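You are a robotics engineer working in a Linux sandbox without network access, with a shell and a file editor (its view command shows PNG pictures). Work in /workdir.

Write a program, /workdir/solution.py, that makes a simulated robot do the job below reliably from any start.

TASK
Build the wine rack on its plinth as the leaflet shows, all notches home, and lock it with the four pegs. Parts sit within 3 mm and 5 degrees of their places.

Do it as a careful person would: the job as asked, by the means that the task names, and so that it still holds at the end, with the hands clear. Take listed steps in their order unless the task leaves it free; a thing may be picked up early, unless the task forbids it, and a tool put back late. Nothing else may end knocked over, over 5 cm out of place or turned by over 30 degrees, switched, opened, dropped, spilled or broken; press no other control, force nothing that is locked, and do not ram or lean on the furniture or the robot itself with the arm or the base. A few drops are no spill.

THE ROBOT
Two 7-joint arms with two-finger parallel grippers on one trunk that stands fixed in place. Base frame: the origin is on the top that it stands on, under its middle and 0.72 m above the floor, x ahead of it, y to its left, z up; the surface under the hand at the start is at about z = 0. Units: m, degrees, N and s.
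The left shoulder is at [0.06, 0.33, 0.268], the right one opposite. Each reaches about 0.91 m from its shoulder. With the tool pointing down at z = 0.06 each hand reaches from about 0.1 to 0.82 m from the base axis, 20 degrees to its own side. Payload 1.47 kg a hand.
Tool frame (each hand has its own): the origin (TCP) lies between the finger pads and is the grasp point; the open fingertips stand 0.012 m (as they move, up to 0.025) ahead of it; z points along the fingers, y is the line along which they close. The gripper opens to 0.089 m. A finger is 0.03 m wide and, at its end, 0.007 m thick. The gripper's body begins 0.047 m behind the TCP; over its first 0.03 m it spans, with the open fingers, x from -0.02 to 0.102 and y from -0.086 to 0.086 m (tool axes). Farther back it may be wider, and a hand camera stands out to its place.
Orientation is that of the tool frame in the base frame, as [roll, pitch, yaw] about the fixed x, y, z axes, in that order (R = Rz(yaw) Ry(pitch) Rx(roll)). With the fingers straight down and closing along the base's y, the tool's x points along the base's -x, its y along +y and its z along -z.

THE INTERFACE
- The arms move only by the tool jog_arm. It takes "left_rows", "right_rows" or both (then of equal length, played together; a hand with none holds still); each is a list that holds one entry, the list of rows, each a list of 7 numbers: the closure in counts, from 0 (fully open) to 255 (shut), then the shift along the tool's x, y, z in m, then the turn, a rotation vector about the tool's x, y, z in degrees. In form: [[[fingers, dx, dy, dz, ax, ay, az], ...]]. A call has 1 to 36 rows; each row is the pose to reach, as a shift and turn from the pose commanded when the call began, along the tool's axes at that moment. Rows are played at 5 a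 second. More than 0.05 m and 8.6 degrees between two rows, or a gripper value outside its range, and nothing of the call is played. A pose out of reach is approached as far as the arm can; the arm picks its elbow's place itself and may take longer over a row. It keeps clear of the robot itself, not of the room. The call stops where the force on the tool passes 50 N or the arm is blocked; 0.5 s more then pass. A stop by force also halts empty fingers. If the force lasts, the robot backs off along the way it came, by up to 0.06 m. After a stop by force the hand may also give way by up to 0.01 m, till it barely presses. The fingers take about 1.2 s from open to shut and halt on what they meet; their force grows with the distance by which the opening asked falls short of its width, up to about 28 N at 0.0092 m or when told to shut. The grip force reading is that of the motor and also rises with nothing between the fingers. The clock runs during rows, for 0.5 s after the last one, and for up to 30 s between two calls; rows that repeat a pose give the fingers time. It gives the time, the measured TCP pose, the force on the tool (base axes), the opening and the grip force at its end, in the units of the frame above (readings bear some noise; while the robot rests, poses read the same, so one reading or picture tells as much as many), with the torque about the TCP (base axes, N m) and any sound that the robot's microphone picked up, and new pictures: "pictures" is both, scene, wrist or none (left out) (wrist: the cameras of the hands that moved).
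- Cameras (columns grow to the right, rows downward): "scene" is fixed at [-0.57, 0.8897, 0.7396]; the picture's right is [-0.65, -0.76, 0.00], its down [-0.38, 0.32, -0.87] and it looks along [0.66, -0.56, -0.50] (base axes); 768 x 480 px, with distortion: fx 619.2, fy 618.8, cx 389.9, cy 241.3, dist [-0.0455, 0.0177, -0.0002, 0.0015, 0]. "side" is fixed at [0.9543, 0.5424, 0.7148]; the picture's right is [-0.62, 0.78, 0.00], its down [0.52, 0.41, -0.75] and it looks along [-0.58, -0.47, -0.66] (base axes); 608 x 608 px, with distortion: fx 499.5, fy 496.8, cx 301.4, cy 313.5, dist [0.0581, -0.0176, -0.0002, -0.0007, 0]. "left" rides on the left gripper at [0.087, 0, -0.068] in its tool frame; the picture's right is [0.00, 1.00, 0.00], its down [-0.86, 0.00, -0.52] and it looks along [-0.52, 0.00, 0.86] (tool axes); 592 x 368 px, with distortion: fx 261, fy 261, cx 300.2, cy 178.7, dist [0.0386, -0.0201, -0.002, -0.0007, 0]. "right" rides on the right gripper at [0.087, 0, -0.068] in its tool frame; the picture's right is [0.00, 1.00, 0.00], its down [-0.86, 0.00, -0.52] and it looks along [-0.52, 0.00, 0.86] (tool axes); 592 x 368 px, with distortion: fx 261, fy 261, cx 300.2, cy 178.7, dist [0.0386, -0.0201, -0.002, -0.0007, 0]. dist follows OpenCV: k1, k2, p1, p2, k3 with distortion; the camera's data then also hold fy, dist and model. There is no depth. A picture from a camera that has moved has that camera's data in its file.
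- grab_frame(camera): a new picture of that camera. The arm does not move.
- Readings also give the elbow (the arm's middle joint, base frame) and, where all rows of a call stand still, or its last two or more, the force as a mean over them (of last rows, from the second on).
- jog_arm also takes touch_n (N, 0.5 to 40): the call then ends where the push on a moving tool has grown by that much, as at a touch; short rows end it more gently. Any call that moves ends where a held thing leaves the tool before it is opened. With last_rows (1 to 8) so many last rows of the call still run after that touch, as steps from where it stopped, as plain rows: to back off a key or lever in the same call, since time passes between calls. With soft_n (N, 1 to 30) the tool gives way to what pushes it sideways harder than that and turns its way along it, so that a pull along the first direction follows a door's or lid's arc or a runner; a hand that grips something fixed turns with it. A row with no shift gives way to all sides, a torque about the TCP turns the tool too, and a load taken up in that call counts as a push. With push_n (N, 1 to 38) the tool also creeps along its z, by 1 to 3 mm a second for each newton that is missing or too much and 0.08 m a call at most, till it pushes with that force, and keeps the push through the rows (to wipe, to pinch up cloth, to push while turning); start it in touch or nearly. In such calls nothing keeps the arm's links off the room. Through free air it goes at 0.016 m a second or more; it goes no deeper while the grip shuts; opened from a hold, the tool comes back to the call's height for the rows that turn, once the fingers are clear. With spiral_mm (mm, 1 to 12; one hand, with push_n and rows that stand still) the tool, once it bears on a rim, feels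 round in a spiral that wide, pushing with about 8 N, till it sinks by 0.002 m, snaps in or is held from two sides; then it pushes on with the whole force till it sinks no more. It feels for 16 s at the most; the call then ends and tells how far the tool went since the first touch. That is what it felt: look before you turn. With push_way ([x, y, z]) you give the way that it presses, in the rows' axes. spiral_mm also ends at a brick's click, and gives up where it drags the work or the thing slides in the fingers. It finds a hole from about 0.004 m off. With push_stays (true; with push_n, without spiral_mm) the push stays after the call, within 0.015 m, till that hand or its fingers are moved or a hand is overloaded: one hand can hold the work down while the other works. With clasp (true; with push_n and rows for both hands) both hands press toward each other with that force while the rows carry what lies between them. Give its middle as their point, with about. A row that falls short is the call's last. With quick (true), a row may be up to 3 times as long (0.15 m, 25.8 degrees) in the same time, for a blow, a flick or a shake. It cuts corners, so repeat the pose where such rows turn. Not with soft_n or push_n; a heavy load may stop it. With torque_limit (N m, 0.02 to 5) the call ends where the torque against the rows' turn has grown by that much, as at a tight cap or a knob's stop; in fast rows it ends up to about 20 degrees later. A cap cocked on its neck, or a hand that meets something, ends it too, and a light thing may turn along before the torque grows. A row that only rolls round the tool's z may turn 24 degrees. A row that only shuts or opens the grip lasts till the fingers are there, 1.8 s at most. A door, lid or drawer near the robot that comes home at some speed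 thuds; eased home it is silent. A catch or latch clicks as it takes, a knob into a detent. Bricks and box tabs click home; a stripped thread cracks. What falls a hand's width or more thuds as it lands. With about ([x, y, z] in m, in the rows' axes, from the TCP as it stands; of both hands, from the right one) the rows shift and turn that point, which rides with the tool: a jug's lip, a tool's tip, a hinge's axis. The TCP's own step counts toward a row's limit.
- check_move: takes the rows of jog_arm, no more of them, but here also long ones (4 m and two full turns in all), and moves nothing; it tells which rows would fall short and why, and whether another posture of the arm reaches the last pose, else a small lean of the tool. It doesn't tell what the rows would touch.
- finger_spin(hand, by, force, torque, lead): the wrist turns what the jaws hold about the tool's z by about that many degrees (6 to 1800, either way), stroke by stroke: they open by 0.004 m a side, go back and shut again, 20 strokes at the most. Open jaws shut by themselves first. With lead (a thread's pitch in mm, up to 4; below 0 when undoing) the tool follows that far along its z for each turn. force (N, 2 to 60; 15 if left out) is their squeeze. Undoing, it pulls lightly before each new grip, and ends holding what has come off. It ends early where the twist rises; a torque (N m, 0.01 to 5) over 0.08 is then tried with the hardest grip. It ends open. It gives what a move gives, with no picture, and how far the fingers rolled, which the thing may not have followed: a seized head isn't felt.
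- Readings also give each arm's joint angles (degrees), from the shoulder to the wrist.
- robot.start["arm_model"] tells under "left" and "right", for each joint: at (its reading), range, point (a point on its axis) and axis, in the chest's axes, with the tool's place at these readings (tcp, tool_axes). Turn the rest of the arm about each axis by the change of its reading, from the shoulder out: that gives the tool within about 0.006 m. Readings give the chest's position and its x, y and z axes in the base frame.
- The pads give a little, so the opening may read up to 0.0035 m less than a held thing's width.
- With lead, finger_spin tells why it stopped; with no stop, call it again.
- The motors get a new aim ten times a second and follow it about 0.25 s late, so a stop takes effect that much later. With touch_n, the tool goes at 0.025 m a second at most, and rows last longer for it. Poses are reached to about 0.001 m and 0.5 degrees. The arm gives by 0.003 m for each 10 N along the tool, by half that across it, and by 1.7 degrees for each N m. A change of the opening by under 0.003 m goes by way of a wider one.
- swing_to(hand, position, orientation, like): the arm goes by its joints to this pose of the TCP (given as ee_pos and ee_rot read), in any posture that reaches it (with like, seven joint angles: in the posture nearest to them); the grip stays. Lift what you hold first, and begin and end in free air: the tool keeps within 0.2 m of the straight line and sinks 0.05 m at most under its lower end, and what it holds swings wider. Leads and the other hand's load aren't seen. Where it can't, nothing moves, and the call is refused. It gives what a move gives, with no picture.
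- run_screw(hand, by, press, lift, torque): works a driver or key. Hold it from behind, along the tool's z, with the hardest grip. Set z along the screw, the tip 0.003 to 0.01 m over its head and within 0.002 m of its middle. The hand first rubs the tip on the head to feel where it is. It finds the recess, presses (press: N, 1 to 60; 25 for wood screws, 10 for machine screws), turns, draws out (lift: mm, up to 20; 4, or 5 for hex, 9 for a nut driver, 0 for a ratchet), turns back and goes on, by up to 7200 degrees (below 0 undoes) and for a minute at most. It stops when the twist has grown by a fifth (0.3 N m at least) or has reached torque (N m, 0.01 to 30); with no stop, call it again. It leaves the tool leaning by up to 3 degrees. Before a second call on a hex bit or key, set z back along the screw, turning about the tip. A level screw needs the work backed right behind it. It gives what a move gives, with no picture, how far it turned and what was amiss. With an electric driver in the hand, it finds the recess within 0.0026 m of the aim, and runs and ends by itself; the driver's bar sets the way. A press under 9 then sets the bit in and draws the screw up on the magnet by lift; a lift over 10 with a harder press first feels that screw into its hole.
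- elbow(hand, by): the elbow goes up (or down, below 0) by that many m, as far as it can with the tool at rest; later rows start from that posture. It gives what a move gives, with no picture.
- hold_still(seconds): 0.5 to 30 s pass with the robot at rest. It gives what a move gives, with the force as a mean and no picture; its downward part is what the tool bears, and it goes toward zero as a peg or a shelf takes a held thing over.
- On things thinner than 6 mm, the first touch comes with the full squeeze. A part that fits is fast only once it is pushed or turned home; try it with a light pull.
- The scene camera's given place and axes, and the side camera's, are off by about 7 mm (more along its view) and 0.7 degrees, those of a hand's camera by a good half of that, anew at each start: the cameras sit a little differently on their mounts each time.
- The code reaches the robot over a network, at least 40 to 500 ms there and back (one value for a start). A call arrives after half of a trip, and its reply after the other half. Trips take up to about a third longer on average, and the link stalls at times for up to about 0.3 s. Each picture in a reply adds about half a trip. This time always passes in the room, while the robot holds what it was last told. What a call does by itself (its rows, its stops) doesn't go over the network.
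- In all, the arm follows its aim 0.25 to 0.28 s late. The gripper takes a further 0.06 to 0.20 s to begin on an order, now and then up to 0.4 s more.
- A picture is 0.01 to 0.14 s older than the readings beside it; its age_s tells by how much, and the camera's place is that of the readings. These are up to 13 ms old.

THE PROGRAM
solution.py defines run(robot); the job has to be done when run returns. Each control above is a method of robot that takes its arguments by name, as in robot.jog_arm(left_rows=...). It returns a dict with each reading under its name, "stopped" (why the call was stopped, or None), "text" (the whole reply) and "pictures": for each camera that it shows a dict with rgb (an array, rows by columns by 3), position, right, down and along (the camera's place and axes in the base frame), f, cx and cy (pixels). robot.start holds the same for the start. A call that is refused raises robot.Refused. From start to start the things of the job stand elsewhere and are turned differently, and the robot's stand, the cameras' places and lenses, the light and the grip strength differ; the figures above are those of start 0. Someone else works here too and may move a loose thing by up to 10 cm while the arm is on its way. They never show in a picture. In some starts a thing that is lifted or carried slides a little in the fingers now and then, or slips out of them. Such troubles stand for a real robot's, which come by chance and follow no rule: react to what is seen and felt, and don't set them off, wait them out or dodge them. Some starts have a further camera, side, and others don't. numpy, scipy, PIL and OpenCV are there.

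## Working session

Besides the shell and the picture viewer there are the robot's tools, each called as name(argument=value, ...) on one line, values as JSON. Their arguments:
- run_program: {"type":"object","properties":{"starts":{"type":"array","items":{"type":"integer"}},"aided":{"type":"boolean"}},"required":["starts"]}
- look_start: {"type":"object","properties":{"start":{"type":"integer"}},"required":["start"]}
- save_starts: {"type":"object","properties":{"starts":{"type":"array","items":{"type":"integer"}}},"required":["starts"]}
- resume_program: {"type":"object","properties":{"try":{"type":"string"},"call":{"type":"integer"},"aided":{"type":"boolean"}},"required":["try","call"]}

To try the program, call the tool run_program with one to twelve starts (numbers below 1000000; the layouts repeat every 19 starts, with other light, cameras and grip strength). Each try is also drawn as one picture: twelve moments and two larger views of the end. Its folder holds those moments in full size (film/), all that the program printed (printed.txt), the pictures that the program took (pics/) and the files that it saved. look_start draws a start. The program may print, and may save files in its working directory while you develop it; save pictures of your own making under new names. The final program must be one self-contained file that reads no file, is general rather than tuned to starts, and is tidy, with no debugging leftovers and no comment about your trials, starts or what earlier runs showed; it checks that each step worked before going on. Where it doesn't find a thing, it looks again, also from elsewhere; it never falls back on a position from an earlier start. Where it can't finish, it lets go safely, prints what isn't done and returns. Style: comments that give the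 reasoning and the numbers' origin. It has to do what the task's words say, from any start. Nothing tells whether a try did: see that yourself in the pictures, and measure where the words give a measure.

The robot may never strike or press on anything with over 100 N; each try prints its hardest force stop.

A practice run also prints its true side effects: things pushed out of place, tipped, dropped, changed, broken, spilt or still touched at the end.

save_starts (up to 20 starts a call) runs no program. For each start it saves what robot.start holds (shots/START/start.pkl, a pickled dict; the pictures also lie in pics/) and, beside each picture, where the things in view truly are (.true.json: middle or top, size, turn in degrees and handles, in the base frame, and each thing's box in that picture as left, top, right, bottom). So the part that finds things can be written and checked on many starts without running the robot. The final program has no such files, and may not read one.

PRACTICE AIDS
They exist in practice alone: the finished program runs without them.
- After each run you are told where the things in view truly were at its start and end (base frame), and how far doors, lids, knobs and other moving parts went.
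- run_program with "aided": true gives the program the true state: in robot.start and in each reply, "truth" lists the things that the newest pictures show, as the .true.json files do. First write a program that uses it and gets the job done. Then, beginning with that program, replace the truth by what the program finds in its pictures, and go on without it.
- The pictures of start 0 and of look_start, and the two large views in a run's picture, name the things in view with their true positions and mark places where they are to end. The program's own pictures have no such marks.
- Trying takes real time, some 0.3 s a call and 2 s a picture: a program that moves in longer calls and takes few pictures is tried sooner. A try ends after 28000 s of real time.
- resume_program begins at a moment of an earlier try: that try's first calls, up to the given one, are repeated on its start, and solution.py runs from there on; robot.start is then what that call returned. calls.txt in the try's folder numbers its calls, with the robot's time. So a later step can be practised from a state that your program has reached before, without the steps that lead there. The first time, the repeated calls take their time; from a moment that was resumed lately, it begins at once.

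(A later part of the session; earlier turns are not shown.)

run_program(starts=[1,5,9,12,13,14,15,16,17,18,3,4])

```text
start 1: the program ran to its end; ended at 1023 s after 598 calls; force stops 0; side effects: none; picture: runs/018_start1/film.png
truly, at the start (base frame, m): rack plinth middle [0.415, 0.192, 0.011], turned -14.0 degrees; notched runner middle [0.73, 0.398, 0.015], turned 91.0 degrees; notched runner middle [0.545, 0.62, 0.015], turned 173.0 degrees; scalloped rail middle [0.676, -0.24, 0.028], turned 90.0 degrees; scalloped rail middle [0.804, -0.171, 0.022], turned -109.0 degrees; side panel middle [0.431, 0.387, 0.059], turned 180.0 degrees; side panel middle [0.431, 0.439, 0.059], turned 180.0 degrees; scalloped rail middle [0.592, -0.24, 0.028], turned 90.0 degrees; scalloped rail middle [0.55, -0.24, 0.028], turned 90.0 degrees; side panel middle [0.431, 0.491, 0.059], turned 180.0 degrees; side panel middle [0.431, 0.543, 0.059], turned 180.0 degrees; scalloped rail middle [0.508, -0.24, 0.028], turned 90.0 degrees; scalloped rail middle [0.466, -0.24, 0.028], turned 90.0 degrees; dark top bar middle [0.6, 0.465, 0.023], turned 90.0 degrees; dark top bar middle [0.826, 0.239, 0.017], turned -105.0 degrees; locking peg middle [0.393, -0.01, 0.007], turned 137.0 degrees
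truly, at the end (base frame, m): rack plinth middle [0.415, 0.192, 0.011], turned -14.0 degrees; notched runner middle [0.558, 0.157, 0.028], turned 76.0 degrees; notched runner middle [0.271, 0.229, 0.028], turned 76.0 degrees; scalloped rail middle [0.399, 0.131, 0.26], turned -14.0 degrees; scalloped rail middle [0.43, 0.257, 0.26], turned 166.0 degrees; side panel middle [0.558, 0.157, 0.098], turned -104.0 degrees; side panel middle [0.558, 0.158, 0.206], turned 76.0 degrees; scalloped rail middle [0.43, 0.257, 0.152], turned 166.0 degrees; scalloped rail middle [0.398, 0.131, 0.152], turned 166.0 degrees; side panel middle [0.271, 0.229, 0.098], turned -104.0 degrees; side panel middle [0.271, 0.23, 0.206], turned -104.0 degrees; scalloped rail middle [0.43, 0.256, 0.044], turned 166.0 degrees; scalloped rail middle [0.398, 0.13, 0.044], turned -14.0 degrees; dark top bar middle [0.271, 0.23, 0.278], turned 76.0 degrees; dark top bar middle [0.558, 0.159, 0.278], turned -104.0 degrees; locking peg middle [0.574, 0.222, 0.282], turned -7.0 degrees
Setback: the peg does not go in
18 1022.3 112

start 5: the program ran to its end; ended at 540 s after 318 calls; force stops 0; side effects: slot side1 a is still touched; picture: runs/018_start5/film.png
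truly, at the start (base frame, m): rack plinth middle [0.363, 0.14, 0.011], turned -90.0 degrees; notched runner middle [0.566, -0.305, 0.015], turned -177.0 degrees; notched runner middle [0.258, -0.165, 0.021], turned -90.0 degrees; scalloped rail middle [0.224, 0.54, 0.028], turned -90.0 degrees; scalloped rail middle [0.266, 0.54, 0.028], turned -90.0 degrees; side panel middle [0.469, -0.087, 0.059], turned 0.0 degrees; side panel middle [0.469, -0.139, 0.059], turned 0.0 degrees; scalloped rail middle [0.308, 0.54, 0.028], turned -90.0 degrees; scalloped rail middle [0.35, 0.54, 0.028], turned -90.0 degrees; side panel middle [0.469, -0.191, 0.059], turned 0.0 degrees; side panel middle [0.469, -0.243, 0.059], turned 0.0 degrees; scalloped rail middle [0.392, 0.54, 0.028], turned -90.0 degrees; scalloped rail middle [0.434, 0.54, 0.028], turned -90.0 degrees; dark top bar middle [0.3, -0.165, 0.023], turned -90.0 degrees; dark top bar middle [0.123, -0.085, 0.017], turned 96.0 degrees; locking peg middle [0.015, 0.443, 0.007], turned 50.0 degrees
truly, at the end (base frame, m): rack plinth middle [0.363, 0.14, 0.011], turned -90.0 degrees; notched runner middle [0.364, 0.288, 0.028], turned 180.0 degrees; notched runner middle [0.362, -0.008, 0.028], turned 180.0 degrees; scalloped rail middle [0.224, 0.54, 0.028], turned -90.0 degrees; scalloped rail middle [0.266, 0.54, 0.028], turned -90.0 degrees; side panel middle [0.363, 0.288, 0.233], turned 0.0 degrees; side panel middle [0.364, 0.287, 0.098], turned 0.0 degrees; scalloped rail middle [0.298, 0.139, 0.152], turned -90.0 degrees; scalloped rail middle [0.429, 0.139, 0.152], turned -90.0 degrees; side panel middle [0.363, -0.009, 0.206], turned 0.0 degrees; side panel middle [0.363, -0.009, 0.098], turned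 0.0 degrees; scalloped rail middle [0.298, 0.14, 0.044], turned -90.0 degrees; scalloped rail middle [0.428, 0.139, 0.044], turned -90.0 degrees; dark top bar middle [0.3, -0.165, 0.023], turned -90.0 degrees; dark top bar middle [0.123, -0.085, 0.017], turned 96.0 degrees; locking peg middle [0.015, 0.443, 0.007], turned 50.0 degrees
Setback: the side panel is not seen in the hand
Setback: the side panel is not seen in the hand
Setback: the side panel is not seen in the hand
Setback: the side panel is not seen in the hand
Setback: the side panel is not seen in the hand
GAVE UP the side panel is not seen in the hand
9 538.8 54

start 9: the program ran to its end; ended at 1113 s after 548 calls; force stops 0; side effects: none; picture: runs/018_start9/film.png
truly, at the start (base frame, m): rack plinth middle [0.321, 0.161, 0.011], turned -95.0 degrees; notched runner middle [0.642, 0.527, 0.02], turned -90.0 degrees; notched runner middle [0.577, 0.171, 0.015], turned 11.0 degrees; scalloped rail middle [0.676, -0.24, 0.028], turned 90.0 degrees; scalloped rail middle [0.819, -0.152, 0.022], turned 112.0 degrees; side panel middle [0.431, 0.387, 0.059], turned 180.0 degrees; side panel middle [0.431, 0.439, 0.059], turned 180.0 degrees; scalloped rail middle [0.592, -0.24, 0.028], turned 90.0 degrees; scalloped rail middle [0.55, -0.24, 0.028], turned 90.0 degrees; side panel middle [0.431, 0.491, 0.059], turned 180.0 degrees; side panel middle [0.431, 0.543, 0.059], turned 180.0 degrees; scalloped rail middle [0.413, -0.303, 0.022], turned -89.0 degrees; scalloped rail middle [0.466, -0.24, 0.028], turned 90.0 degrees; dark top bar middle [0.817, 0.308, 0.017], turned -77.0 degrees; dark top bar middle [0.557, 0.531, 0.022], turned 92.0 degrees; locking peg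 middle [0.659, 0.296, 0.007], turned -22.0 degrees
truly, at the end (base frame, m): rack plinth middle [0.32, 0.161, 0.011], turned -95.0 degrees; notched runner middle [0.306, 0.014, 0.028], turned 175.0 degrees; notched runner middle [0.334, 0.308, 0.028], turned -5.0 degrees; scalloped rail middle [0.384, 0.154, 0.152], turned 85.0 degrees; scalloped rail middle [0.384, 0.154, 0.26], turned 85.0 degrees; side panel middle [0.305, 0.013, 0.206], turned -6.0 degrees; side panel middle [0.333, 0.308, 0.206], turned 174.0 degrees; scalloped rail middle [0.255, 0.167, 0.152], turned 85.0 degrees; scalloped rail middle [0.255, 0.167, 0.044], turned 85.0 degrees; side panel middle [0.334, 0.308, 0.098], turned 175.0 degrees; side panel middle [0.306, 0.013, 0.098], turned -5.0 degrees; scalloped rail middle [0.254, 0.166, 0.26], turned 85.0 degrees; scalloped rail middle [0.385, 0.155, 0.044], turned -95.0 degrees; dark top bar middle [0.304, 0.013, 0.278], turned -6.0 degrees; dark top bar middle [0.333, 0.308, 0.278], turned -5.0 degrees; locking peg middle [0.268, 0.314, 0.282], turned -50.0 degrees
Setback: the fingers did not get to the peg at (0.723, 0.055, 0.006): stopped in row 4 (left hand): the force on the tool changed by as much as was asked; the commanded pose now lies on the row's line, as far along as the tool got
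18 1111.3 137

start 12: the program ran to its end; ended at 846 s after 525 calls; force stops 0; side effects: slot peg is still touched; picture: runs/018_start12/film.png
truly, at the start (base frame, m): rack plinth middle [0.542, 0.134, 0.011], turned 88.0 degrees; notched runner middle [0.684, 0.465, 0.021], turned 90.0 degrees; notched runner middle [0.539, 0.622, 0.015], turned 24.0 degrees; scalloped rail middle [0.676, -0.24, 0.028], turned 90.0 degrees; scalloped rail middle [0.634, -0.24, 0.028], turned 90.0 degrees; side panel middle [0.431, 0.387, 0.059], turned 180.0 degrees; side panel middle [0.431, 0.439, 0.059], turned 180.0 degrees; scalloped rail middle [0.807, -0.045, 0.022], turned -84.0 degrees; scalloped rail middle [0.55, -0.24, 0.028], turned 90.0 degrees; side panel middle [0.431, 0.491, 0.059], turned 180.0 degrees; side panel middle [0.431, 0.543, 0.059], turned 180.0 degrees; scalloped rail middle [0.508, -0.24, 0.028], turned 90.0 degrees; scalloped rail middle [0.466, -0.24, 0.028], turned 90.0 degrees; dark top bar middle [0.6, 0.465, 0.023], turned 90.0 degrees; dark top bar middle [0.774, 0.488, 0.017], turned -76.0 degrees; locking peg middle [0.708, 0.166, 0.025], turned 73.0 degrees
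truly, at the end (base frame, m): rack plinth middle [0.542, 0.134, 0.011], turned 88.0 degrees; notched runner middle [0.547, 0.282, 0.028], turned 178.0 degrees; notched runner middle [0.537, -0.014, 0.028], turned -2.0 degrees; scalloped rail middle [0.608, 0.131, 0.152], turned 88.0 degrees; scalloped rail middle [0.478, 0.135, 0.26], turned 88.0 degrees; side panel middle [0.548, 0.281, 0.098], turned 178.0 degrees; side panel middle [0.548, 0.281, 0.206], turned 178.0 degrees; scalloped rail middle [0.608, 0.13, 0.26], turned -92.0 degrees; scalloped rail middle [0.478, 0.136, 0.152], turned 88.0 degrees; side panel middle [0.538, -0.015, 0.206], turned 178.0 degrees; side panel middle [0.538, -0.015, 0.098], turned 178.0 degrees; scalloped rail middle [0.477, 0.136, 0.044], turned 88.0 degrees; scalloped rail middle [0.607, 0.131, 0.044], turned 88.0 degrees; dark top bar middle [0.538, -0.015, 0.278], turned -2.0 degrees; dark top bar middle [0.549, 0.28, 0.278], turned -2.0 degrees; locking peg middle [0.276, 0.02, 0.007], turned -65.0 degrees
Setback: the left arm's swing was refused: it found no way there; nothing moved
Setback: the left arm's swing was refused: it found no way there; nothing moved
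Setback: the left arm's swing was refused: it found no way there; nothing moved
Setback: the left arm's swing was refused: it found no way there; nothing moved
Setback: the left arm's swing was refused: it found no way there; nothing moved
GAVE UP the left arm's swing was refused: it found no way there; nothing moved
16 845.4 98

start 13: the program ran to its end; ended at 1175 s after 521 calls; force stops 0; side effects: none; picture: runs/018_start13/film.png
truly, at the start (base frame, m): rack plinth middle [0.399, 0.134, 0.011], turned -89.0 degrees; notched runner middle [0.216, -0.165, 0.021], turned -90.0 degrees; notched runner middle [0.127, -0.154, 0.015], turned 118.0 degrees; scalloped rail middle [0.224, 0.54, 0.028], turned -90.0 degrees; scalloped rail middle [0.068, 0.603, 0.022], turned -102.0 degrees; side panel middle [0.469, -0.087, 0.059], turned 0.0 degrees; side panel middle [0.469, -0.139, 0.059], turned 0.0 degrees; scalloped rail middle [0.308, 0.54, 0.028], turned -90.0 degrees; scalloped rail middle [0.35, 0.54, 0.028], turned -90.0 degrees; side panel middle [0.469, -0.191, 0.059], turned 0.0 degrees; side panel middle [0.469, -0.243, 0.059], turned 0.0 degrees; scalloped rail middle [0.392, 0.54, 0.028], turned -90.0 degrees; scalloped rail middle [0.485, 0.513, 0.022], turned 93.0 degrees; dark top bar middle [0.3, -0.165, 0.023], turned -90.0 degrees; dark top bar middle [0.355, -0.337, 0.017], turned 179.0 degrees; locking peg middle [0.11, -0.02, 0.007], turned 121.0 degrees
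truly, at the end (base frame, m): rack plinth middle [0.399, 0.134, 0.011], turned -89.0 degrees; notched runner middle [0.397, 0.281, 0.028], turned 1.0 degrees; notched runner middle [0.402, -0.015, 0.028], turned -179.0 degrees; scalloped rail middle [0.224, 0.54, 0.028], turned -90.0 degrees; scalloped rail middle [0.068, 0.603, 0.022], turned -102.0 degrees; side panel middle [0.469, -0.087, 0.059], turned 0.0 degrees; side panel middle [0.469, -0.139, 0.059], turned 0.0 degrees; scalloped rail middle [0.308, 0.54, 0.028], turned -90.0 degrees; scalloped rail middle [0.35, 0.54, 0.028], turned -90.0 degrees; side panel middle [0.469, -0.188, 0.059], turned 0.0 degrees; side panel middle [0.502, -0.214, 0.077], turned 0.0 degrees; scalloped rail middle [0.335, 0.132, 0.044], turned -89.0 degrees; scalloped rail middle [0.464, 0.134, 0.044], turned 91.0 degrees; dark top bar middle [0.3, -0.165, 0.023], turned -90.0 degrees; dark top bar middle [0.355, -0.337, 0.017], turned 179.0 degrees; locking peg middle [0.11, -0.02, 0.007], turned 121.0 degrees
Setback: the side panel at (0.396, -0.180, 0.309) slipped out of the right hand
Setback: not found again: side panel
Setback: not found again: side panel
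Setback: not found again: side panel
Setback: not found again: side panel
GAVE UP not found again: side panel
4 1174.5 159

start 14: the program ran to its end; ended at 957 s after 564 calls; force stops 0; side effects: none; picture: runs/018_start14/film.png
truly, at the start (base frame, m): rack plinth middle [0.404, 0.146, 0.011], turned 25.0 degrees; notched runner middle [0.684, 0.465, 0.021], turned 90.0 degrees; notched runner middle [0.642, 0.465, 0.021], turned 90.0 degrees; scalloped rail middle [0.676, -0.24, 0.028], turned 90.0 degrees; scalloped rail middle [0.634, -0.24, 0.028], turned 90.0 degrees; side panel middle [0.431, 0.387, 0.059], turned 180.0 degrees; side panel middle [0.431, 0.439, 0.059], turned 180.0 degrees; scalloped rail middle [0.592, -0.24, 0.028], turned 90.0 degrees; scalloped rail middle [0.415, -0.228, 0.022], turned -94.0 degrees; side panel middle [0.431, 0.491, 0.059], turned 180.0 degrees; side panel middle [0.431, 0.543, 0.059], turned 180.0 degrees; scalloped rail middle [0.508, -0.24, 0.028], turned 90.0 degrees; scalloped rail middle [0.466, -0.24, 0.028], turned 90.0 degrees; dark top bar middle [0.8, 0.375, 0.017], turned -149.0 degrees; dark top bar middle [0.823, 0.214, 0.017], turned 164.0 degrees; locking peg middle [0.675, 0.022, 0.007], turned -29.0 degrees
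truly, at the end (base frame, m): rack plinth middle [0.404, 0.146, 0.011], turned 25.0 degrees; notched runner middle [0.539, 0.209, 0.028], turned 115.0 degrees; notched runner middle [0.27, 0.085, 0.028], turned -65.0 degrees; scalloped rail middle [0.377, 0.207, 0.26], turned 25.0 degrees; scalloped rail middle [0.377, 0.207, 0.152], turned 25.0 degrees; side panel middle [0.539, 0.209, 0.098], turned -65.0 degrees; side panel middle [0.269, 0.086, 0.206], turned 115.0 degrees; scalloped rail middle [0.431, 0.089, 0.152], turned 25.0 degrees; scalloped rail middle [0.43, 0.089, 0.26], turned 25.0 degrees; side panel middle [0.538, 0.209, 0.206], turned -65.0 degrees; side panel middle [0.27, 0.086, 0.098], turned 115.0 degrees; scalloped rail middle [0.377, 0.206, 0.044], turned 25.0 degrees; scalloped rail middle [0.431, 0.088, 0.044], turned 25.0 degrees; dark top bar middle [0.269, 0.086, 0.278], turned 114.0 degrees; dark top bar middle [0.538, 0.21, 0.278], turned -66.0 degrees; locking peg middle [0.296, 0.027, 0.282], turned -112.0 degrees
18 956.1 95

start 15: the program ran to its end; ended at 1271 s after 676 calls; force stops 0; side effects: none; picture: runs/018_start15/film.png
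truly, at the start (base frame, m): rack plinth middle [0.508, -0.204, 0.011], turned -1.0 degrees; notched runner middle [0.058, -0.193, 0.015], turned 166.0 degrees; notched runner middle [0.325, -0.63, 0.015], turned -9.0 degrees; scalloped rail middle [0.224, 0.24, 0.028], turned -90.0 degrees; scalloped rail middle [0.266, 0.24, 0.028], turned -90.0 degrees; side panel middle [0.469, -0.387, 0.059], turned 0.0 degrees; side panel middle [0.469, -0.439, 0.059], turned 0.0 degrees; scalloped rail middle [0.308, 0.24, 0.028], turned -90.0 degrees; scalloped rail middle [0.35, 0.24, 0.028], turned -90.0 degrees; side panel middle [0.469, -0.491, 0.059], turned 0.0 degrees; side panel middle [0.469, -0.543, 0.059], turned 0.0 degrees; scalloped rail middle [0.392, 0.24, 0.028], turned -90.0 degrees; scalloped rail middle [0.475, 0.094, 0.022], turned -90.0 degrees; dark top bar middle [0.3, -0.465, 0.023], turned -90.0 degrees; dark top bar middle [0.281, -0.146, 0.017], turned -75.0 degrees; locking peg middle [0.132, -0.122, 0.007], turned -152.0 degrees
truly, at the end (base frame, m): rack plinth middle [0.508, -0.204, 0.011], turned -1.0 degrees; notched runner middle [0.656, -0.206, 0.028], turned -91.0 degrees; notched runner middle [0.36, -0.201, 0.028], turned 89.0 degrees; scalloped rail middle [0.507, -0.268, 0.152], turned 179.0 degrees; scalloped rail middle [0.509, -0.138, 0.152], turned 179.0 degrees; side panel middle [0.36, -0.201, 0.206], turned 89.0 degrees; side panel middle [0.656, -0.205, 0.098], turned 89.0 degrees; scalloped rail middle [0.507, -0.268, 0.044], turned 179.0 degrees; scalloped rail middle [0.508, -0.138, 0.26], turned 179.0 degrees; side panel middle [0.656, -0.206, 0.206], turned 89.0 degrees; side panel middle [0.36, -0.2, 0.098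], turned -91.0 degrees; scalloped rail middle [0.509, -0.138, 0.044], turned -1.0 degrees; scalloped rail middle [0.506, -0.268, 0.26], turned -1.0 degrees; dark top bar middle [0.359, -0.2, 0.278], turned 89.0 degrees; dark top bar middle [0.655, -0.206, 0.278], turned 89.0 degrees; locking peg middle [0.657, -0.141, 0.282], turned 43.0 degrees
Setback: the rail at (0.350, 0.239, 0.075) slipped out of the right hand
Setback: the fingers did not get to the peg at (0.192, -0.289, 0.006): out of reach
Setback: the fingers did not get to the peg at (0.193, -0.288, 0.005): out of reach
Setback: the fingers did not get to the peg at (0.193, -0.288, 0.006): out of reach
Setback: the fingers did not get to the peg at (0.193, -0.289, 0.006): out of reach
Setback: the fingers did not get to the peg at (0.193, -0.288, 0.005): out of reach
Setback: the fingers did not get to the peg at (0.193, -0.290, 0.006): out of reach
GAVE UP the fingers did not get to the peg at (0.193, -0.290, 0.006): out of reach
16 1271.0 166

start 16: the program ran to its end; ended at 1077 s after 590 calls; force stops 0; side effects: none; picture: runs/018_start16/film.png
truly, at the start (base frame, m): rack plinth middle [0.536, 0.15, 0.011], turned 90.0 degrees; notched runner middle [0.761, 0.445, 0.019], turned -4.0 degrees; notched runner middle [0.711, 0.491, 0.02], turned 9.0 degrees; scalloped rail middle [0.676, -0.24, 0.028], turned 90.0 degrees; scalloped rail middle [0.634, -0.24, 0.028], turned 90.0 degrees; side panel middle [0.431, 0.387, 0.059], turned 180.0 degrees; side panel middle [0.431, 0.439, 0.059], turned 180.0 degrees; scalloped rail middle [0.592, -0.24, 0.028], turned 90.0 degrees; scalloped rail middle [0.55, -0.24, 0.028], turned 90.0 degrees; side panel middle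 [0.431, 0.491, 0.059], turned 180.0 degrees; side panel middle [0.431, 0.543, 0.059], turned 180.0 degrees; scalloped rail middle [0.508, -0.24, 0.028], turned 90.0 degrees; scalloped rail middle [0.801, -0.281, 0.022], turned -114.0 degrees; dark top bar middle [0.6, 0.465, 0.023], turned 90.0 degrees; dark top bar middle [0.804, 0.234, 0.017], turned -87.0 degrees; locking peg middle [0.851, 0.037, 0.007], turned -114.0 degrees
truly, at the end (base frame, m): rack plinth middle [0.536, 0.15, 0.011], turned 90.0 degrees; notched runner middle [0.537, 0.001, 0.028], turned 0.0 degrees; notched runner middle [0.537, 0.298, 0.028], turned 0.0 degrees; scalloped rail middle [0.602, 0.15, 0.044], turned -90.0 degrees; scalloped rail middle [0.602, 0.149, 0.152], turned 90.0 degrees; side panel middle [0.537, 0.001, 0.098], turned -180.0 degrees; side panel middle [0.537, 0.001, 0.206], turned 180.0 degrees; scalloped rail middle [0.473, 0.149, 0.26], turned -90.0 degrees; scalloped rail middle [0.472, 0.149, 0.152], turned -90.0 degrees; side panel middle [0.537, 0.297, 0.206], turned -180.0 degrees; side panel middle [0.537, 0.297, 0.098], turned -180.0 degrees; scalloped rail middle [0.472, 0.149, 0.044], turned 90.0 degrees; scalloped rail middle [0.603, 0.149, 0.26], turned -90.0 degrees; dark top bar middle [0.538, 0.001, 0.278], turned -180.0 degrees; dark top bar middle [0.538, 0.297, 0.278], turned 0.0 degrees; locking peg middle [0.472, 0.296, 0.282], turned 135.0 degrees
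18 1076.5 122

start 17: the program ran to its end; ended at 631 s after 359 calls; force stops 0; side effects: none; picture: runs/018_start17/film.png
truly, at the start (base frame, m): rack plinth middle [0.513, -0.281, 0.011], turned 157.0 degrees; notched runner middle [0.216, -0.565, 0.021], turned -90.0 degrees; notched runner middle [0.142, -0.537, 0.015], turned -80.0 degrees; scalloped rail middle [0.224, 0.14, 0.028], turned -90.0 degrees; scalloped rail middle [0.266, 0.14, 0.028], turned -90.0 degrees; side panel middle [0.469, -0.487, 0.059], turned 0.0 degrees; side panel middle [0.469, -0.539, 0.059], turned 0.0 degrees; scalloped rail middle [0.308, 0.14, 0.028], turned -90.0 degrees; scalloped rail middle [0.35, 0.14, 0.028], turned -90.0 degrees; side panel middle [0.469, -0.591, 0.059], turned 0.0 degrees; side panel middle [0.469, -0.643, 0.059], turned 0.0 degrees; scalloped rail middle [0.392, 0.14, 0.028], turned -90.0 degrees; scalloped rail middle [0.434, 0.14, 0.028], turned -90.0 degrees; dark top bar middle [0.3, -0.565, 0.023], turned -90.0 degrees; dark top bar middle [0.611, -0.695, 0.017], turned -6.0 degrees; locking peg middle [0.165, -0.314, 0.007], turned 44.0 degrees
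truly, at the end (base frame, m): rack plinth middle [0.513, -0.281, 0.011], turned 157.0 degrees; notched runner middle [0.649, -0.341, 0.028], turned -113.0 degrees; notched runner middle [0.377, -0.223, 0.028], turned 67.0 degrees; scalloped rail middle [0.487, -0.341, 0.152], turned 157.0 degrees; scalloped rail middle [0.539, -0.222, 0.152], turned 157.0 degrees; side panel middle [0.649, -0.34, 0.098], turned 67.0 degrees; side panel middle [0.378, -0.223, 0.206], turned 67.0 degrees; scalloped rail middle [0.308, 0.139, 0.028], turned -90.0 degrees; scalloped rail middle [0.33, 0.139, 0.04], turned -90.0 degrees; side panel middle [0.649, -0.34, 0.206], turned -113.0 degrees; side panel middle [0.377, -0.222, 0.098], turned -113.0 degrees; scalloped rail middle [0.487, -0.341, 0.044], turned -23.0 degrees; scalloped rail middle [0.539, -0.222, 0.044], turned -23.0 degrees; dark top bar middle [0.3, -0.565, 0.023], turned -90.0 degrees; dark top bar middle [0.611, -0.695, 0.017], turned -6.0 degrees; locking peg middle [0.178, -0.024, 0.007], turned -173.0 degrees
Setback: the rail at (0.350, 0.139, 0.093) slipped out of the right hand
Setback: no way to bring a rail to its place
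Setback: no way to bring a rail to its place
Setback: no way to bring a rail to its place
Setback: no way to bring a rail to its place
Setback: no way to bring a rail to its place
GAVE UP no way to bring a rail to its place
10 630.0 199

start 18: the program ran to its end; ended at 1331 s after 710 calls; force stops 1, the hardest at 56 N; side effects: pressed on wall left with the arm or base; picture: runs/018_start18/film.png
truly, at the start (base frame, m): rack plinth middle [0.443, -0.164, 0.011], turned -168.0 degrees; notched runner middle [0.839, 0.154, 0.015], turned 135.0 degrees; notched runner middle [0.692, 0.115, 0.021], turned 90.0 degrees; scalloped rail middle [0.726, -0.59, 0.028], turned 90.0 degrees; scalloped rail middle [0.684, -0.59, 0.028], turned 90.0 degrees; side panel middle [0.481, 0.037, 0.059], turned 180.0 degrees; side panel middle [0.481, 0.089, 0.059], turned 180.0 degrees; scalloped rail middle [0.642, -0.59, 0.028], turned 90.0 degrees; scalloped rail middle [0.872, -0.462, 0.022], turned -111.0 degrees; side panel middle [0.481, 0.141, 0.059], turned 180.0 degrees; side panel middle [0.481, 0.193, 0.059], turned 180.0 degrees; scalloped rail middle [0.558, -0.59, 0.028], turned 90.0 degrees; scalloped rail middle [0.476, -0.568, 0.022], turned 95.0 degrees; dark top bar middle [0.65, 0.115, 0.023], turned 90.0 degrees; dark top bar middle [0.615, 0.26, 0.017], turned 160.0 degrees; locking peg middle [0.685, -0.062, 0.007], turned 34.0 degrees
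truly, at the end (base frame, m): rack plinth middle [0.443, -0.165, 0.011], turned -168.0 degrees; notched runner middle [0.588, -0.136, 0.028], turned 102.0 degrees; notched runner middle [0.298, -0.195, 0.028], turned -78.0 degrees; scalloped rail middle [0.456, -0.229, 0.152], turned 12.0 degrees; scalloped rail middle [0.43, -0.102, 0.152], turned 12.0 degrees; side panel middle [0.588, -0.136, 0.098], turned -78.0 degrees; side panel middle [0.298, -0.195, 0.206], turned 102.0 degrees; scalloped rail middle [0.456, -0.229, 0.26], turned 12.0 degrees; scalloped rail middle [0.429, -0.101, 0.26], turned -168.0 degrees; side panel middle [0.588, -0.135, 0.206], turned 102.0 degrees; side panel middle [0.298, -0.196, 0.098], turned 102.0 degrees; scalloped rail middle [0.43, -0.102, 0.044], turned 12.0 degrees; scalloped rail middle [0.456, -0.229, 0.044], turned 12.0 degrees; dark top bar middle [0.298, -0.194, 0.278], turned -78.0 degrees; dark top bar middle [0.588, -0.135, 0.278], turned -78.0 degrees; locking peg middle [0.601, -0.199, 0.282], turned 146.0 degrees
Setback: the peg does not go in
Setback: the peg at (0.286, -0.133, 0.282) is not home
18 1329.8 159

start 3: the program ran to its end; ended at 1120 s after 544 calls; force stops 0; side effects: none; picture: runs/018_start3/film.png
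truly, at the start (base frame, m): rack plinth middle [0.468, 0.179, 0.011], turned -164.0 degrees; notched runner middle [0.122, -0.039, 0.015], turned 97.0 degrees; notched runner middle [0.358, -0.383, 0.015], turned 47.0 degrees; scalloped rail middle [0.224, 0.54, 0.028], turned -90.0 degrees; scalloped rail middle [0.266, 0.54, 0.028], turned -90.0 degrees; side panel middle [0.469, -0.087, 0.059], turned 0.0 degrees; side panel middle [0.469, -0.139, 0.059], turned 0.0 degrees; scalloped rail middle [0.308, 0.54, 0.028], turned -90.0 degrees; scalloped rail middle [0.124, 0.605, 0.022], turned -82.0 degrees; side panel middle [0.469, -0.191, 0.059], turned 0.0 degrees; side panel middle [0.469, -0.243, 0.059], turned 0.0 degrees; scalloped rail middle [0.392, 0.54, 0.028], turned -90.0 degrees; scalloped rail middle [0.434, 0.54, 0.028], turned -90.0 degrees; dark top bar middle [0.3, -0.165, 0.023], turned -90.0 degrees; dark top bar middle [0.342, -0.165, 0.023], turned -90.0 degrees; locking peg middle [0.344, -0.014, 0.007], turned -6.0 degrees
truly, at the end (base frame, m): rack plinth middle [0.468, 0.179, 0.011], turned -164.0 degrees; notched runner middle [0.611, 0.219, 0.028], turned -74.0 degrees; notched runner middle [0.327, 0.138, 0.028], turned -74.0 degrees; scalloped rail middle [0.451, 0.241, 0.26], turned -164.0 degrees; scalloped rail middle [0.451, 0.241, 0.152], turned 16.0 degrees; side panel middle [0.611, 0.219, 0.098], turned 106.0 degrees; side panel middle [0.611, 0.218, 0.206], turned 106.0 degrees; scalloped rail middle [0.487, 0.116, 0.152], turned 16.0 degrees; scalloped rail middle [0.487, 0.116, 0.26], turned -164.0 degrees; side panel middle [0.327, 0.137, 0.206], turned -74.0 degrees; side panel middle [0.327, 0.138, 0.098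], turned -74.0 degrees; scalloped rail middle [0.487, 0.116, 0.044], turned -164.0 degrees; scalloped rail middle [0.451, 0.241, 0.044], turned 16.0 degrees; dark top bar middle [0.611, 0.219, 0.278], turned -74.0 degrees; dark top bar middle [0.327, 0.138, 0.278], turned -74.0 degrees; locking peg middle [0.593, 0.281, 0.282], turned -29.0 degrees
18 1118.4 86

start 4: the program ran to its end; ended at 809 s after 391 calls; force stops 0; side effects: slot rail1 a is still touched; picture: runs/018_start4/film.png
truly, at the start (base frame, m): rack plinth middle [0.464, -0.048, 0.011], turned -28.0 degrees; notched runner middle [0.475, -0.527, 0.015], turned 163.0 degrees; notched runner middle [0.094, -0.243, 0.015], turned -168.0 degrees; scalloped rail middle [0.204, 0.284, 0.029], turned -95.0 degrees; scalloped rail middle [0.266, 0.34, 0.028], turned -90.0 degrees; side panel middle [0.469, -0.287, 0.059], turned 0.0 degrees; side panel middle [0.469, -0.339, 0.059], turned 0.0 degrees; scalloped rail middle [0.308, 0.34, 0.028], turned -90.0 degrees; scalloped rail middle [0.35, 0.34, 0.028], turned -90.0 degrees; side panel middle [0.469, -0.391, 0.059], turned 0.0 degrees; side panel middle [0.469, -0.443, 0.059], turned 0.0 degrees; scalloped rail middle [0.392, 0.34, 0.028], turned -90.0 degrees; scalloped rail middle [0.434, 0.34, 0.028], turned -90.0 degrees; dark top bar middle [0.3, -0.365, 0.023], turned -90.0 degrees; dark top bar middle [0.196, -0.496, 0.017], turned -30.0 degrees; locking peg middle [0.479, 0.172, 0.007], turned -22.0 degrees
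truly, at the end (base frame, m): rack plinth middle [0.464, -0.048, 0.011], turned -28.0 degrees; notched runner middle [0.333, 0.022, 0.028], turned -118.0 degrees; notched runner middle [0.594, -0.117, 0.028], turned -118.0 degrees; scalloped rail middle [0.434, -0.104, 0.296], turned 152.0 degrees; scalloped rail middle [0.494, 0.01, 0.044], turned 152.0 degrees; side panel middle [0.333, 0.022, 0.098], turned 62.0 degrees; side panel middle [0.593, -0.116, 0.206], turned 62.0 degrees; scalloped rail middle [0.493, 0.012, 0.26], turned -28.0 degrees; scalloped rail middle [0.494, 0.01, 0.152], turned -28.0 degrees; side panel middle [0.332, 0.024, 0.206], turned 62.0 degrees; side panel middle [0.594, -0.117, 0.098], turned -118.0 degrees; scalloped rail middle [0.433, -0.104, 0.152], turned -28.0 degrees; scalloped rail middle [0.433, -0.105, 0.044], turned -28.0 degrees; dark top bar middle [0.3, -0.365, 0.023], turned -90.0 degrees; dark top bar middle [0.196, -0.496, 0.017], turned -30.0 degrees; locking peg middle [0.479, 0.172, 0.007], turned -22.0 degrees
Setback: the rail at (0.202, 0.281, 0.114) slipped out of the right hand
Setback: the rail is not seen in the hand
Setback: the rail is not seen in the hand
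Setback: the rail is not seen in the hand
Setback: the rail is not seen in the hand
GAVE UP the rail is not seen in the hand
11 807.4 72
```

```bash
cd /workdir; for s in 5 13 15 17 4; do echo "=== $s"; grep -n -B14 -A10 -m1 TROUBLE runs/018_start$s/log.txt | cut -c1-190; done
```

```text
=== 5
214- 498.7 #285 == checkpoint 9 cpu 48
215- 498.7 #285 take left side panel at (0.469, -0.087, 0.059) 0.909 (0.0 0.0 98.1 | 180.00 0.00 0.00) 0.030
216- 505.1 #289   measure side panel 0.767 76 0.576 (0.3 0.1 -0.2 | 0.04 -0.14 -0.00)
217- 507.9 #291   measure side panel 0.767 145 0.559 (-0.1 -0.0 -0.3 | 0.07 0.12 -0.04)
218- 512.0 #293   down None (-1.4 -0.0 -0.0 | 0.13 0.09 -0.22) [ 0.3 -0.4 -0.2]
219- 513.8 #294   shut 0.014 27.400 (-1.4 -0.0 -0.4 | 0.13 0.09 -0.22) [-0.9 -0.2  0. ]
220- 515.1 #295   lift None 0.014 [ 0.2  2.4 -1.4] -0.030
221- 517.9 #296   lift None 0.014 [-0.7 -0.9 -1.1] -0.020
222- 517.9 #296 == checkpoint 9 cpu 49
223- 517.9 #296 fit left side panel (-148.0 0.0 153.0 | -0.00 0.00 90.00) [  8.209  -33.9473   0.     135.4851  -0.1032  78.5775   7.9875]
224- 526.4 #300   watched True [ 30.9  14.8   2.1 108.2  71.4  68.8 163.7]
225- 526.4 #302   measure plinth 0.706 880 0.644 (-0.5 -0.0 -0.4 | 0.05 0.02 -0.02)
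226- 526.4 #302   measure side panel 0.243 85 0.156 (-0.7 0.4 -6.2 | 0.18 -0.98 -0.04)
227- 526.4 #302   measure side panel 0.179 100 0.123 (-1.6 0.3 -0.5 | 0.20 0.92 -0.12)
228:       TROUBLE the side panel is not seen in the hand
229- 526.4 #302 == checkpoint 9 cpu 50
230- 526.4 #302 fit left side panel (-148.0 0.0 153.0 | -0.00 0.00 90.00) [  8.1533 -34.0408   0.     135.6151  -0.1308  78.4981   7.9163]
231- 528.6 #303   watched True [ 30.9  14.6   2.1 108.4  71.6  68.5 163.5]
232- 528.6 #305   measure plinth 0.709 881 0.649 (-0.1 0.2 0.1 | 0.02 0.03 -0.01)
233- 528.6 #305   measure side panel 0.255 85 0.155 (-0.4 0.4 -3.8 | 0.17 -1.23 -0.03)
234- 528.6 #305   measure side panel 0.202 100 0.136 (-1.8 0.5 -2.1 | 0.27 0.78 -0.13)
235-       TROUBLE the side panel is not seen in the hand
236- 528.6 #305 == checkpoint 9 cpu 51
237- 528.6 #305 fit left side panel (-148.0 0.0 153.0 | -0.00 0.00 90.00) [  8.1687 -34.0331   0.     135.5937  -0.1598  78.4969   7.9279]
238- 530.9 #306   watched True [ 30.9  14.6   2.1 108.4  71.6  68.5 163.5]
=== 13
113- 330.1 #165   creep (-0.2 0.0 23.9 | 0.10 0.08 0.10) [-0.4 -0.3 -1.1] [-0.03  0.01  0.05]
114- 334.1 #166   sink (0.8 1.0 0.2 | 0.10 -0.02 0.10) [-1.   1.4  0.4] [-0.02  0.04  0.02] True
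115- 337.5 #170   measure plinth 0.613 552 0.556 (0.4 0.5 -0.2 | 0.13 0.00 -0.06)
116- 337.5 #170   measure rail 0.724 255 0.703 (0.1 0.5 0.2 | -0.68 -0.11 0.18)
117- 337.5 #170 == checkpoint 4 cpu 38
118- 337.5 #170 take right side panel at (0.468, -0.243, 0.058) 0.909 (0.0 0.0 98.1 | 180.00 0.00 0.00) 0.030
119- 343.7 #173   measure side panel 0.758 75 0.580 (-0.1 -0.4 -0.2 | 0.02 0.02 0.01)
120- 345.7 #175   measure side panel 0.755 149 0.573 (-0.4 0.0 -0.3 | -0.01 0.23 0.00)
121- 350.3 #177   down None (1.1 -0.4 -0.4 | 0.09 -0.01 0.21) [-0.2  0.1 -0.5]
122- 352.2 #178   shut 0.014 28.200 (1.1 -0.3 -0.6 | 0.19 -0.01 0.21) [ 0.1 -0.4  0.8]
123- 353.7 #179   lift None 0.014 [-0.4  0.6 -1.1] -0.010
124- 359.5 #180   lift None 0.014 [ 0.2  0.6 -1.5] -0.000
125- 359.5 #180 == checkpoint 4 cpu 39
126- 359.5 #180 fit right side panel (148.0 0.0 45.0 | 0.00 0.00 -90.00) [  42.792     0.8599    0.      122.1219    0.1476   56.9425 -137.9155]
127:       TROUBLE the side panel at (0.396, -0.180, 0.309) slipped out of the right hand
128- 364.5 #182 == checkpoint 4 cpu 39
129- 380.2 #189   review plinth at (0.399, 0.134, 0.010) 0.707 502 0.702 (-0.8 0.3 -0.2 | -0.14 0.24 0.23)
130- 380.2 #189   review side panel at (0.469, -0.087, 0.058) 0.675 90 0.484 (0.0 -0.2 -0.0 | 0.04 0.12 0.11)
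131- 380.2 #189   review side panel at (0.469, -0.190, 0.058) 0.327 310 0.303 (0.2 -0.3 0.2 | -1.04 0.09 0.52)
132- 380.2 #189   review side panel at (0.468, -0.139, 0.059) 0.689 123 0.568 (-0.1 -0.5 -0.1 | -0.22 0.08 -0.08)
133- 380.2 #189   review rail at (0.223, 0.540, 0.028) 0.000 0 0.500 (0.0 0.0 0.0 | 0.00 0.00 0.00)
134- 380.2 #189   review rail at (0.349, 0.540, 0.028) 0.000 0 0.500 (0.0 0.0 0.0 | 0.00 0.00 0.00)
135- 380.2 #189   review rail at (0.307, 0.540, 0.028) 0.000 0 0.500 (0.0 0.0 0.0 | 0.00 0.00 0.00)
136- 380.2 #189   review rail at (0.067, 0.603, 0.022) 0.000 0 0.500 (0.0 0.0 0.0 | 0.00 0.00 0.00)
137- 380.2 #189   review top bar at (0.299, -0.165, 0.023) 0.806 263 0.773 (0.1 0.0 -0.1 | -0.16 -0.04 0.11)
=== 15
33- 149.3 #69 == checkpoint 0 cpu 29
34- 149.3 #69 set down right runner (136.0 89.6 2.0 | 0.00 0.00 120.00)
35- 164.2 #75   down (0.3 -0.5 1.5 | -0.10 -0.16 0.20) [0.4 0.4 0.8] [ 0.04  0.04 -0.01] stopped in row 6 (right hand): the force on the tool changed by as much as was asked; the commanded p
36- 167.1 #78   measure runner 0.755 74 0.605 (0.3 -0.8 -0.4 | -0.02 0.10 0.18)
37- 167.1 #78 == checkpoint 0 cpu 30
38- 167.1 #78 take right runner at (0.137, 0.090, 0.015) 1.500 (0.0 0.0 35.1 | 180.00 0.00 0.00) 0.030
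39- 170.0 #81   measure runner 0.757 75 0.586 (-0.2 -0.1 -0.2 | -0.03 0.05 0.01)
40- 171.4 #83   measure runner 0.763 149 0.603 (-0.1 -0.1 -0.3 | -0.03 0.28 0.01)
41- 175.3 #85   down None (1.4 0.2 -0.6 | -0.03 -0.27 0.00) [-0.1  1.2 -0.1]
42- 177.0 #86   shut 0.014 28.300 (1.3 0.0 -0.5 | -0.03 -0.27 0.00) [ 0.6 -0.5 -0.2]
43- 178.2 #87   lift None 0.014 [-0.2 -0.5 -0.7] 0.004
44- 180.5 #88   lift None 0.014 [ 0.3  0.6 -1.2] -0.030
45- 180.5 #88 == checkpoint 0 cpu 31
46- 180.5 #88 fit right runner (-148.0 -0.0 13.0 | 0.00 0.00 90.00) [ 23.487  -11.8475   0.     156.4792  -0.3017  35.5074 -65.169 ]
47:       TROUBLE no free way for the left arm
48- 197.3 #94   watched True [104.5  14.    2.  163.3  60.8 -62.9 -82.1]
49- 197.3 #96   measure plinth 0.737 88 0.710 (-0.2 -0.4 0.1 | -0.06 -0.12 -0.12)
50- 197.3 #96   measure runner 0.708 93 0.593 (1.0 -0.1 0.7 | -0.12 -0.38 0.10)
51- 197.3 #96   measure runner 0.682 134 0.575 (-0.4 -0.2 -0.2 | -0.10 -0.02 -0.04)
52- 197.3 #96   in hand (-1.2 0.0 35.6 | 180.00 0.27 0.00) (-0.5 0.4 35.0 | 179.77 0.68 -0.07)
53- 201.2 #99   creep (-0.2 1.7 9.4 | -0.06 0.01 0.08) [ 0.2  0.5 -0.7] [-0.03  0.   -0.01]
54- 203.6 #100   sink (-0.0 -0.1 0.1 | -0.16 0.01 0.09) [0.8 0.2 0.1] [ 0.    0.02 -0.03] True
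55- 206.8 #104   measure plinth 0.736 246 0.674 (-0.2 0.3 0.1 | -0.03 -0.05 0.02)
56- 206.8 #104   measure runner 0.723 151 0.592 (0.1 -0.1 0.2 | -0.45 -0.09 0.02)
57- 206.8 #104 == checkpoint 1 cpu 37
=== 17
140- 385.9 #205 == checkpoint 5 cpu 50
141- 385.9 #205 take right side panel at (0.469, -0.488, 0.059) 0.909 (0.0 0.0 98.1 | 180.00 0.00 0.00) 0.030
142- 391.2 #207   measure side panel 0.725 74 0.504 (-0.3 0.2 0.0 | 0.04 0.08 0.15)
143- 392.6 #209   measure side panel 0.735 143 0.544 (0.2 -0.0 -0.3 | 0.05 -0.10 -0.05)
144- 396.5 #211   down None (0.4 -0.4 0.2 | -0.24 0.20 -0.35) [-0.9 -0.1 -0.5]
145- 398.2 #212   shut 0.014 28.100 (0.2 -0.5 0.5 | -0.14 0.20 -0.05) [ 0.   0.3 -0.1]
146- 399.5 #213   lift None 0.014 [ 1.3  1.4 -1.8] 0.030
147- 405.1 #214   lift None 0.014 [-0.2  0.3 -1.4] 0.010
148- 405.1 #214 == checkpoint 5 cpu 50
149- 405.1 #214 fit right side panel (148.0 0.0 45.0 | 0.00 0.00 90.00) [ -1.0881  24.7623  -0.      90.2309   0.1334  65.0061 -67.7188]
150- 407.8 #216   refused [ 85.9  15.8   0.1 155.4  42.2 -57.3 -85.8] [ 76.2096  -9.7      0.0375 130.15     6.2542  34.7625 -54.2452]
151- 409.9 #218   refused [ 82.2661   6.2375   0.0766 145.9313  28.7203 -22.7766 -73.967 ] [ 76.2096  -9.7      0.0375 130.15     6.2542  34.7625 -54.2452]
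152- 409.9 #219   refused [ 82.2661   6.2375   0.0766 145.9313  28.7203 -22.7766 -73.967 ] [ 78.4808  -3.7234   0.0521 136.068   14.679   13.1854 -61.6409]
153- 409.9 #220   refused [ 82.2661   6.2375   0.0766 145.9313  28.7203 -22.7766 -73.967 ] [ 80.8466   2.5021   0.0674 142.2325  23.4548  -9.2908 -69.3447]
154:       TROUBLE the left arm's swing was refused: it found no way there; nothing moved
155- 417.3 #222   watched True [ 59.5  40.2  -1.3  80.8 -68.2  33.1 164.9]
156- 417.3 #224   measure plinth 0.649 470 0.603 (-0.7 -0.5 0.0 | -0.10 0.07 -0.04)
157- 417.3 #224   measure side panel 0.772 100 0.745 (0.0 -0.0 -0.4 | -0.01 0.02 -0.07)
158- 417.3 #224   measure side panel 0.736 135 0.701 (-0.1 -0.1 -0.1 | 0.05 -0.06 -0.00)
159- 417.3 #224   in hand (-0.5 0.0 97.6 | 180.00 -0.20 0.00) (-0.6 0.1 98.1 | -179.96 -0.16 0.07)
160- 417.3 #224   measure rail 0.628 238 0.622 (-0.1 -0.1 -0.0 | -0.29 0.01 0.01)
161- 417.3 #224   measure rail 0.720 107 0.614 (-0.1 0.1 0.0 | -0.02 0.04 0.01)
162- 422.1 #227   creep (-0.1 -0.9 23.0 | -0.28 -0.03 -0.02) [ 0.2 -0.5 -1.1] [-0.01 -0.02 -0.01]
163- 425.8 #228   sink (0.6 -0.3 -0.1 | 0.22 -0.13 -0.01) [-0.7 -0.7  0.5] [ 0.04  0.01 -0.01] True
164- 428.9 #232   measure plinth 0.668 597 0.655 (-0.0 0.1 0.1 | -0.02 0.14 -0.05)
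=== 4
169- 485.1 #228   creep (0.0 -0.3 23.0 | -0.33 0.25 0.13) [ 0.1 -0.5 -0.3] [ 0.03 -0.01  0.  ]
170- 489.3 #229   sink (1.1 0.3 0.4 | 0.07 -0.05 0.03) [-1.2 -0.5  0.3] [-0.03 -0.08 -0.02] True
171- 492.9 #233   measure plinth 0.679 1050 0.656 (0.2 -0.0 -0.0 | -0.04 -0.07 0.05)
172- 492.9 #233   measure rail 0.751 313 0.723 (0.2 0.4 0.1 | 0.77 -0.06 0.02)
173- 492.9 #233 == checkpoint 7 cpu 41
174- 492.9 #233 take left rail at (0.350, 0.340, 0.028) 1.579 (0.0 0.0 30.1 | 180.00 0.00 0.00) 0.030
175- 499.1 #235   measure rail 0.819 100 0.716 (0.4 -0.1 -0.1 | 0.11 0.05 0.01)
176- 501.3 #237   measure rail 0.811 179 0.686 (-0.2 0.2 -0.2 | 0.14 0.03 0.02)
177- 506.2 #239   down None (-0.2 -0.6 0.4 | 0.24 -0.11 0.19) [0.2 0.4 0.2]
178- 508.1 #240   shut 0.014 22.700 (-0.2 -0.4 0.4 | 0.24 -0.11 0.19) [ 0.  -0.2  0. ]
179- 509.6 #241   lift None 0.014 [-0.6 -0.9 -0.7] 0.030
180- 513.2 #242   lift None 0.014 [-0.5  0.6 -0.5] 0.020
181- 513.2 #242 == checkpoint 7 cpu 42
182- 513.2 #242 fit left rail (0.0 65.0 130.0 | 0.00 0.00 0.00) [ 36.3968  14.1994   0.     102.3746  -0.0068  63.5708   8.3675]
183:       TROUBLE no free way for the right arm
184- 532.7 #246   watched True [ -9.6  -5.8   6.  136.   70.7  73.3 153.7]
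185- 532.7 #248   measure plinth 0.645 718 0.614 (-0.1 -0.1 0.5 | -0.04 0.07 0.09)
186- 532.7 #248   measure rail 0.769 92 0.719 (-0.3 0.2 0.5 | 0.21 -0.08 0.10)
187- 532.7 #248   measure rail 0.723 108 0.632 (0.0 0.1 -0.0 | 0.28 -0.03 -0.08)
188- 532.7 #248   in hand (0.2 0.0 29.6 | 180.00 0.11 0.00) (-0.0 -0.3 29.2 | -179.51 0.22 -0.01)
189- 532.7 #248   measure side panel 0.696 21 0.526 (-0.0 0.1 0.1 | -0.00 0.00 -0.02)
190- 532.7 #248   measure side panel 0.667 55 0.629 (-0.1 0.1 -0.1 | 0.10 -0.01 0.03)
191- 539.0 #251   creep (-0.2 0.1 23.0 | -0.10 0.08 0.13) [ 0.   0.3 -1.3] [-0.05  0.   -0.01]
192- 543.1 #252   sink (0.2 -0.0 -0.0 | -0.10 -0.12 -0.07) [-0.3  0.4 -0.8] [-0.06 -0.13 -0.1 ] True
193- 546.7 #256   measure plinth 0.678 990 0.641 (0.1 0.0 -0.1 | 0.00 -0.01 -0.01)
```

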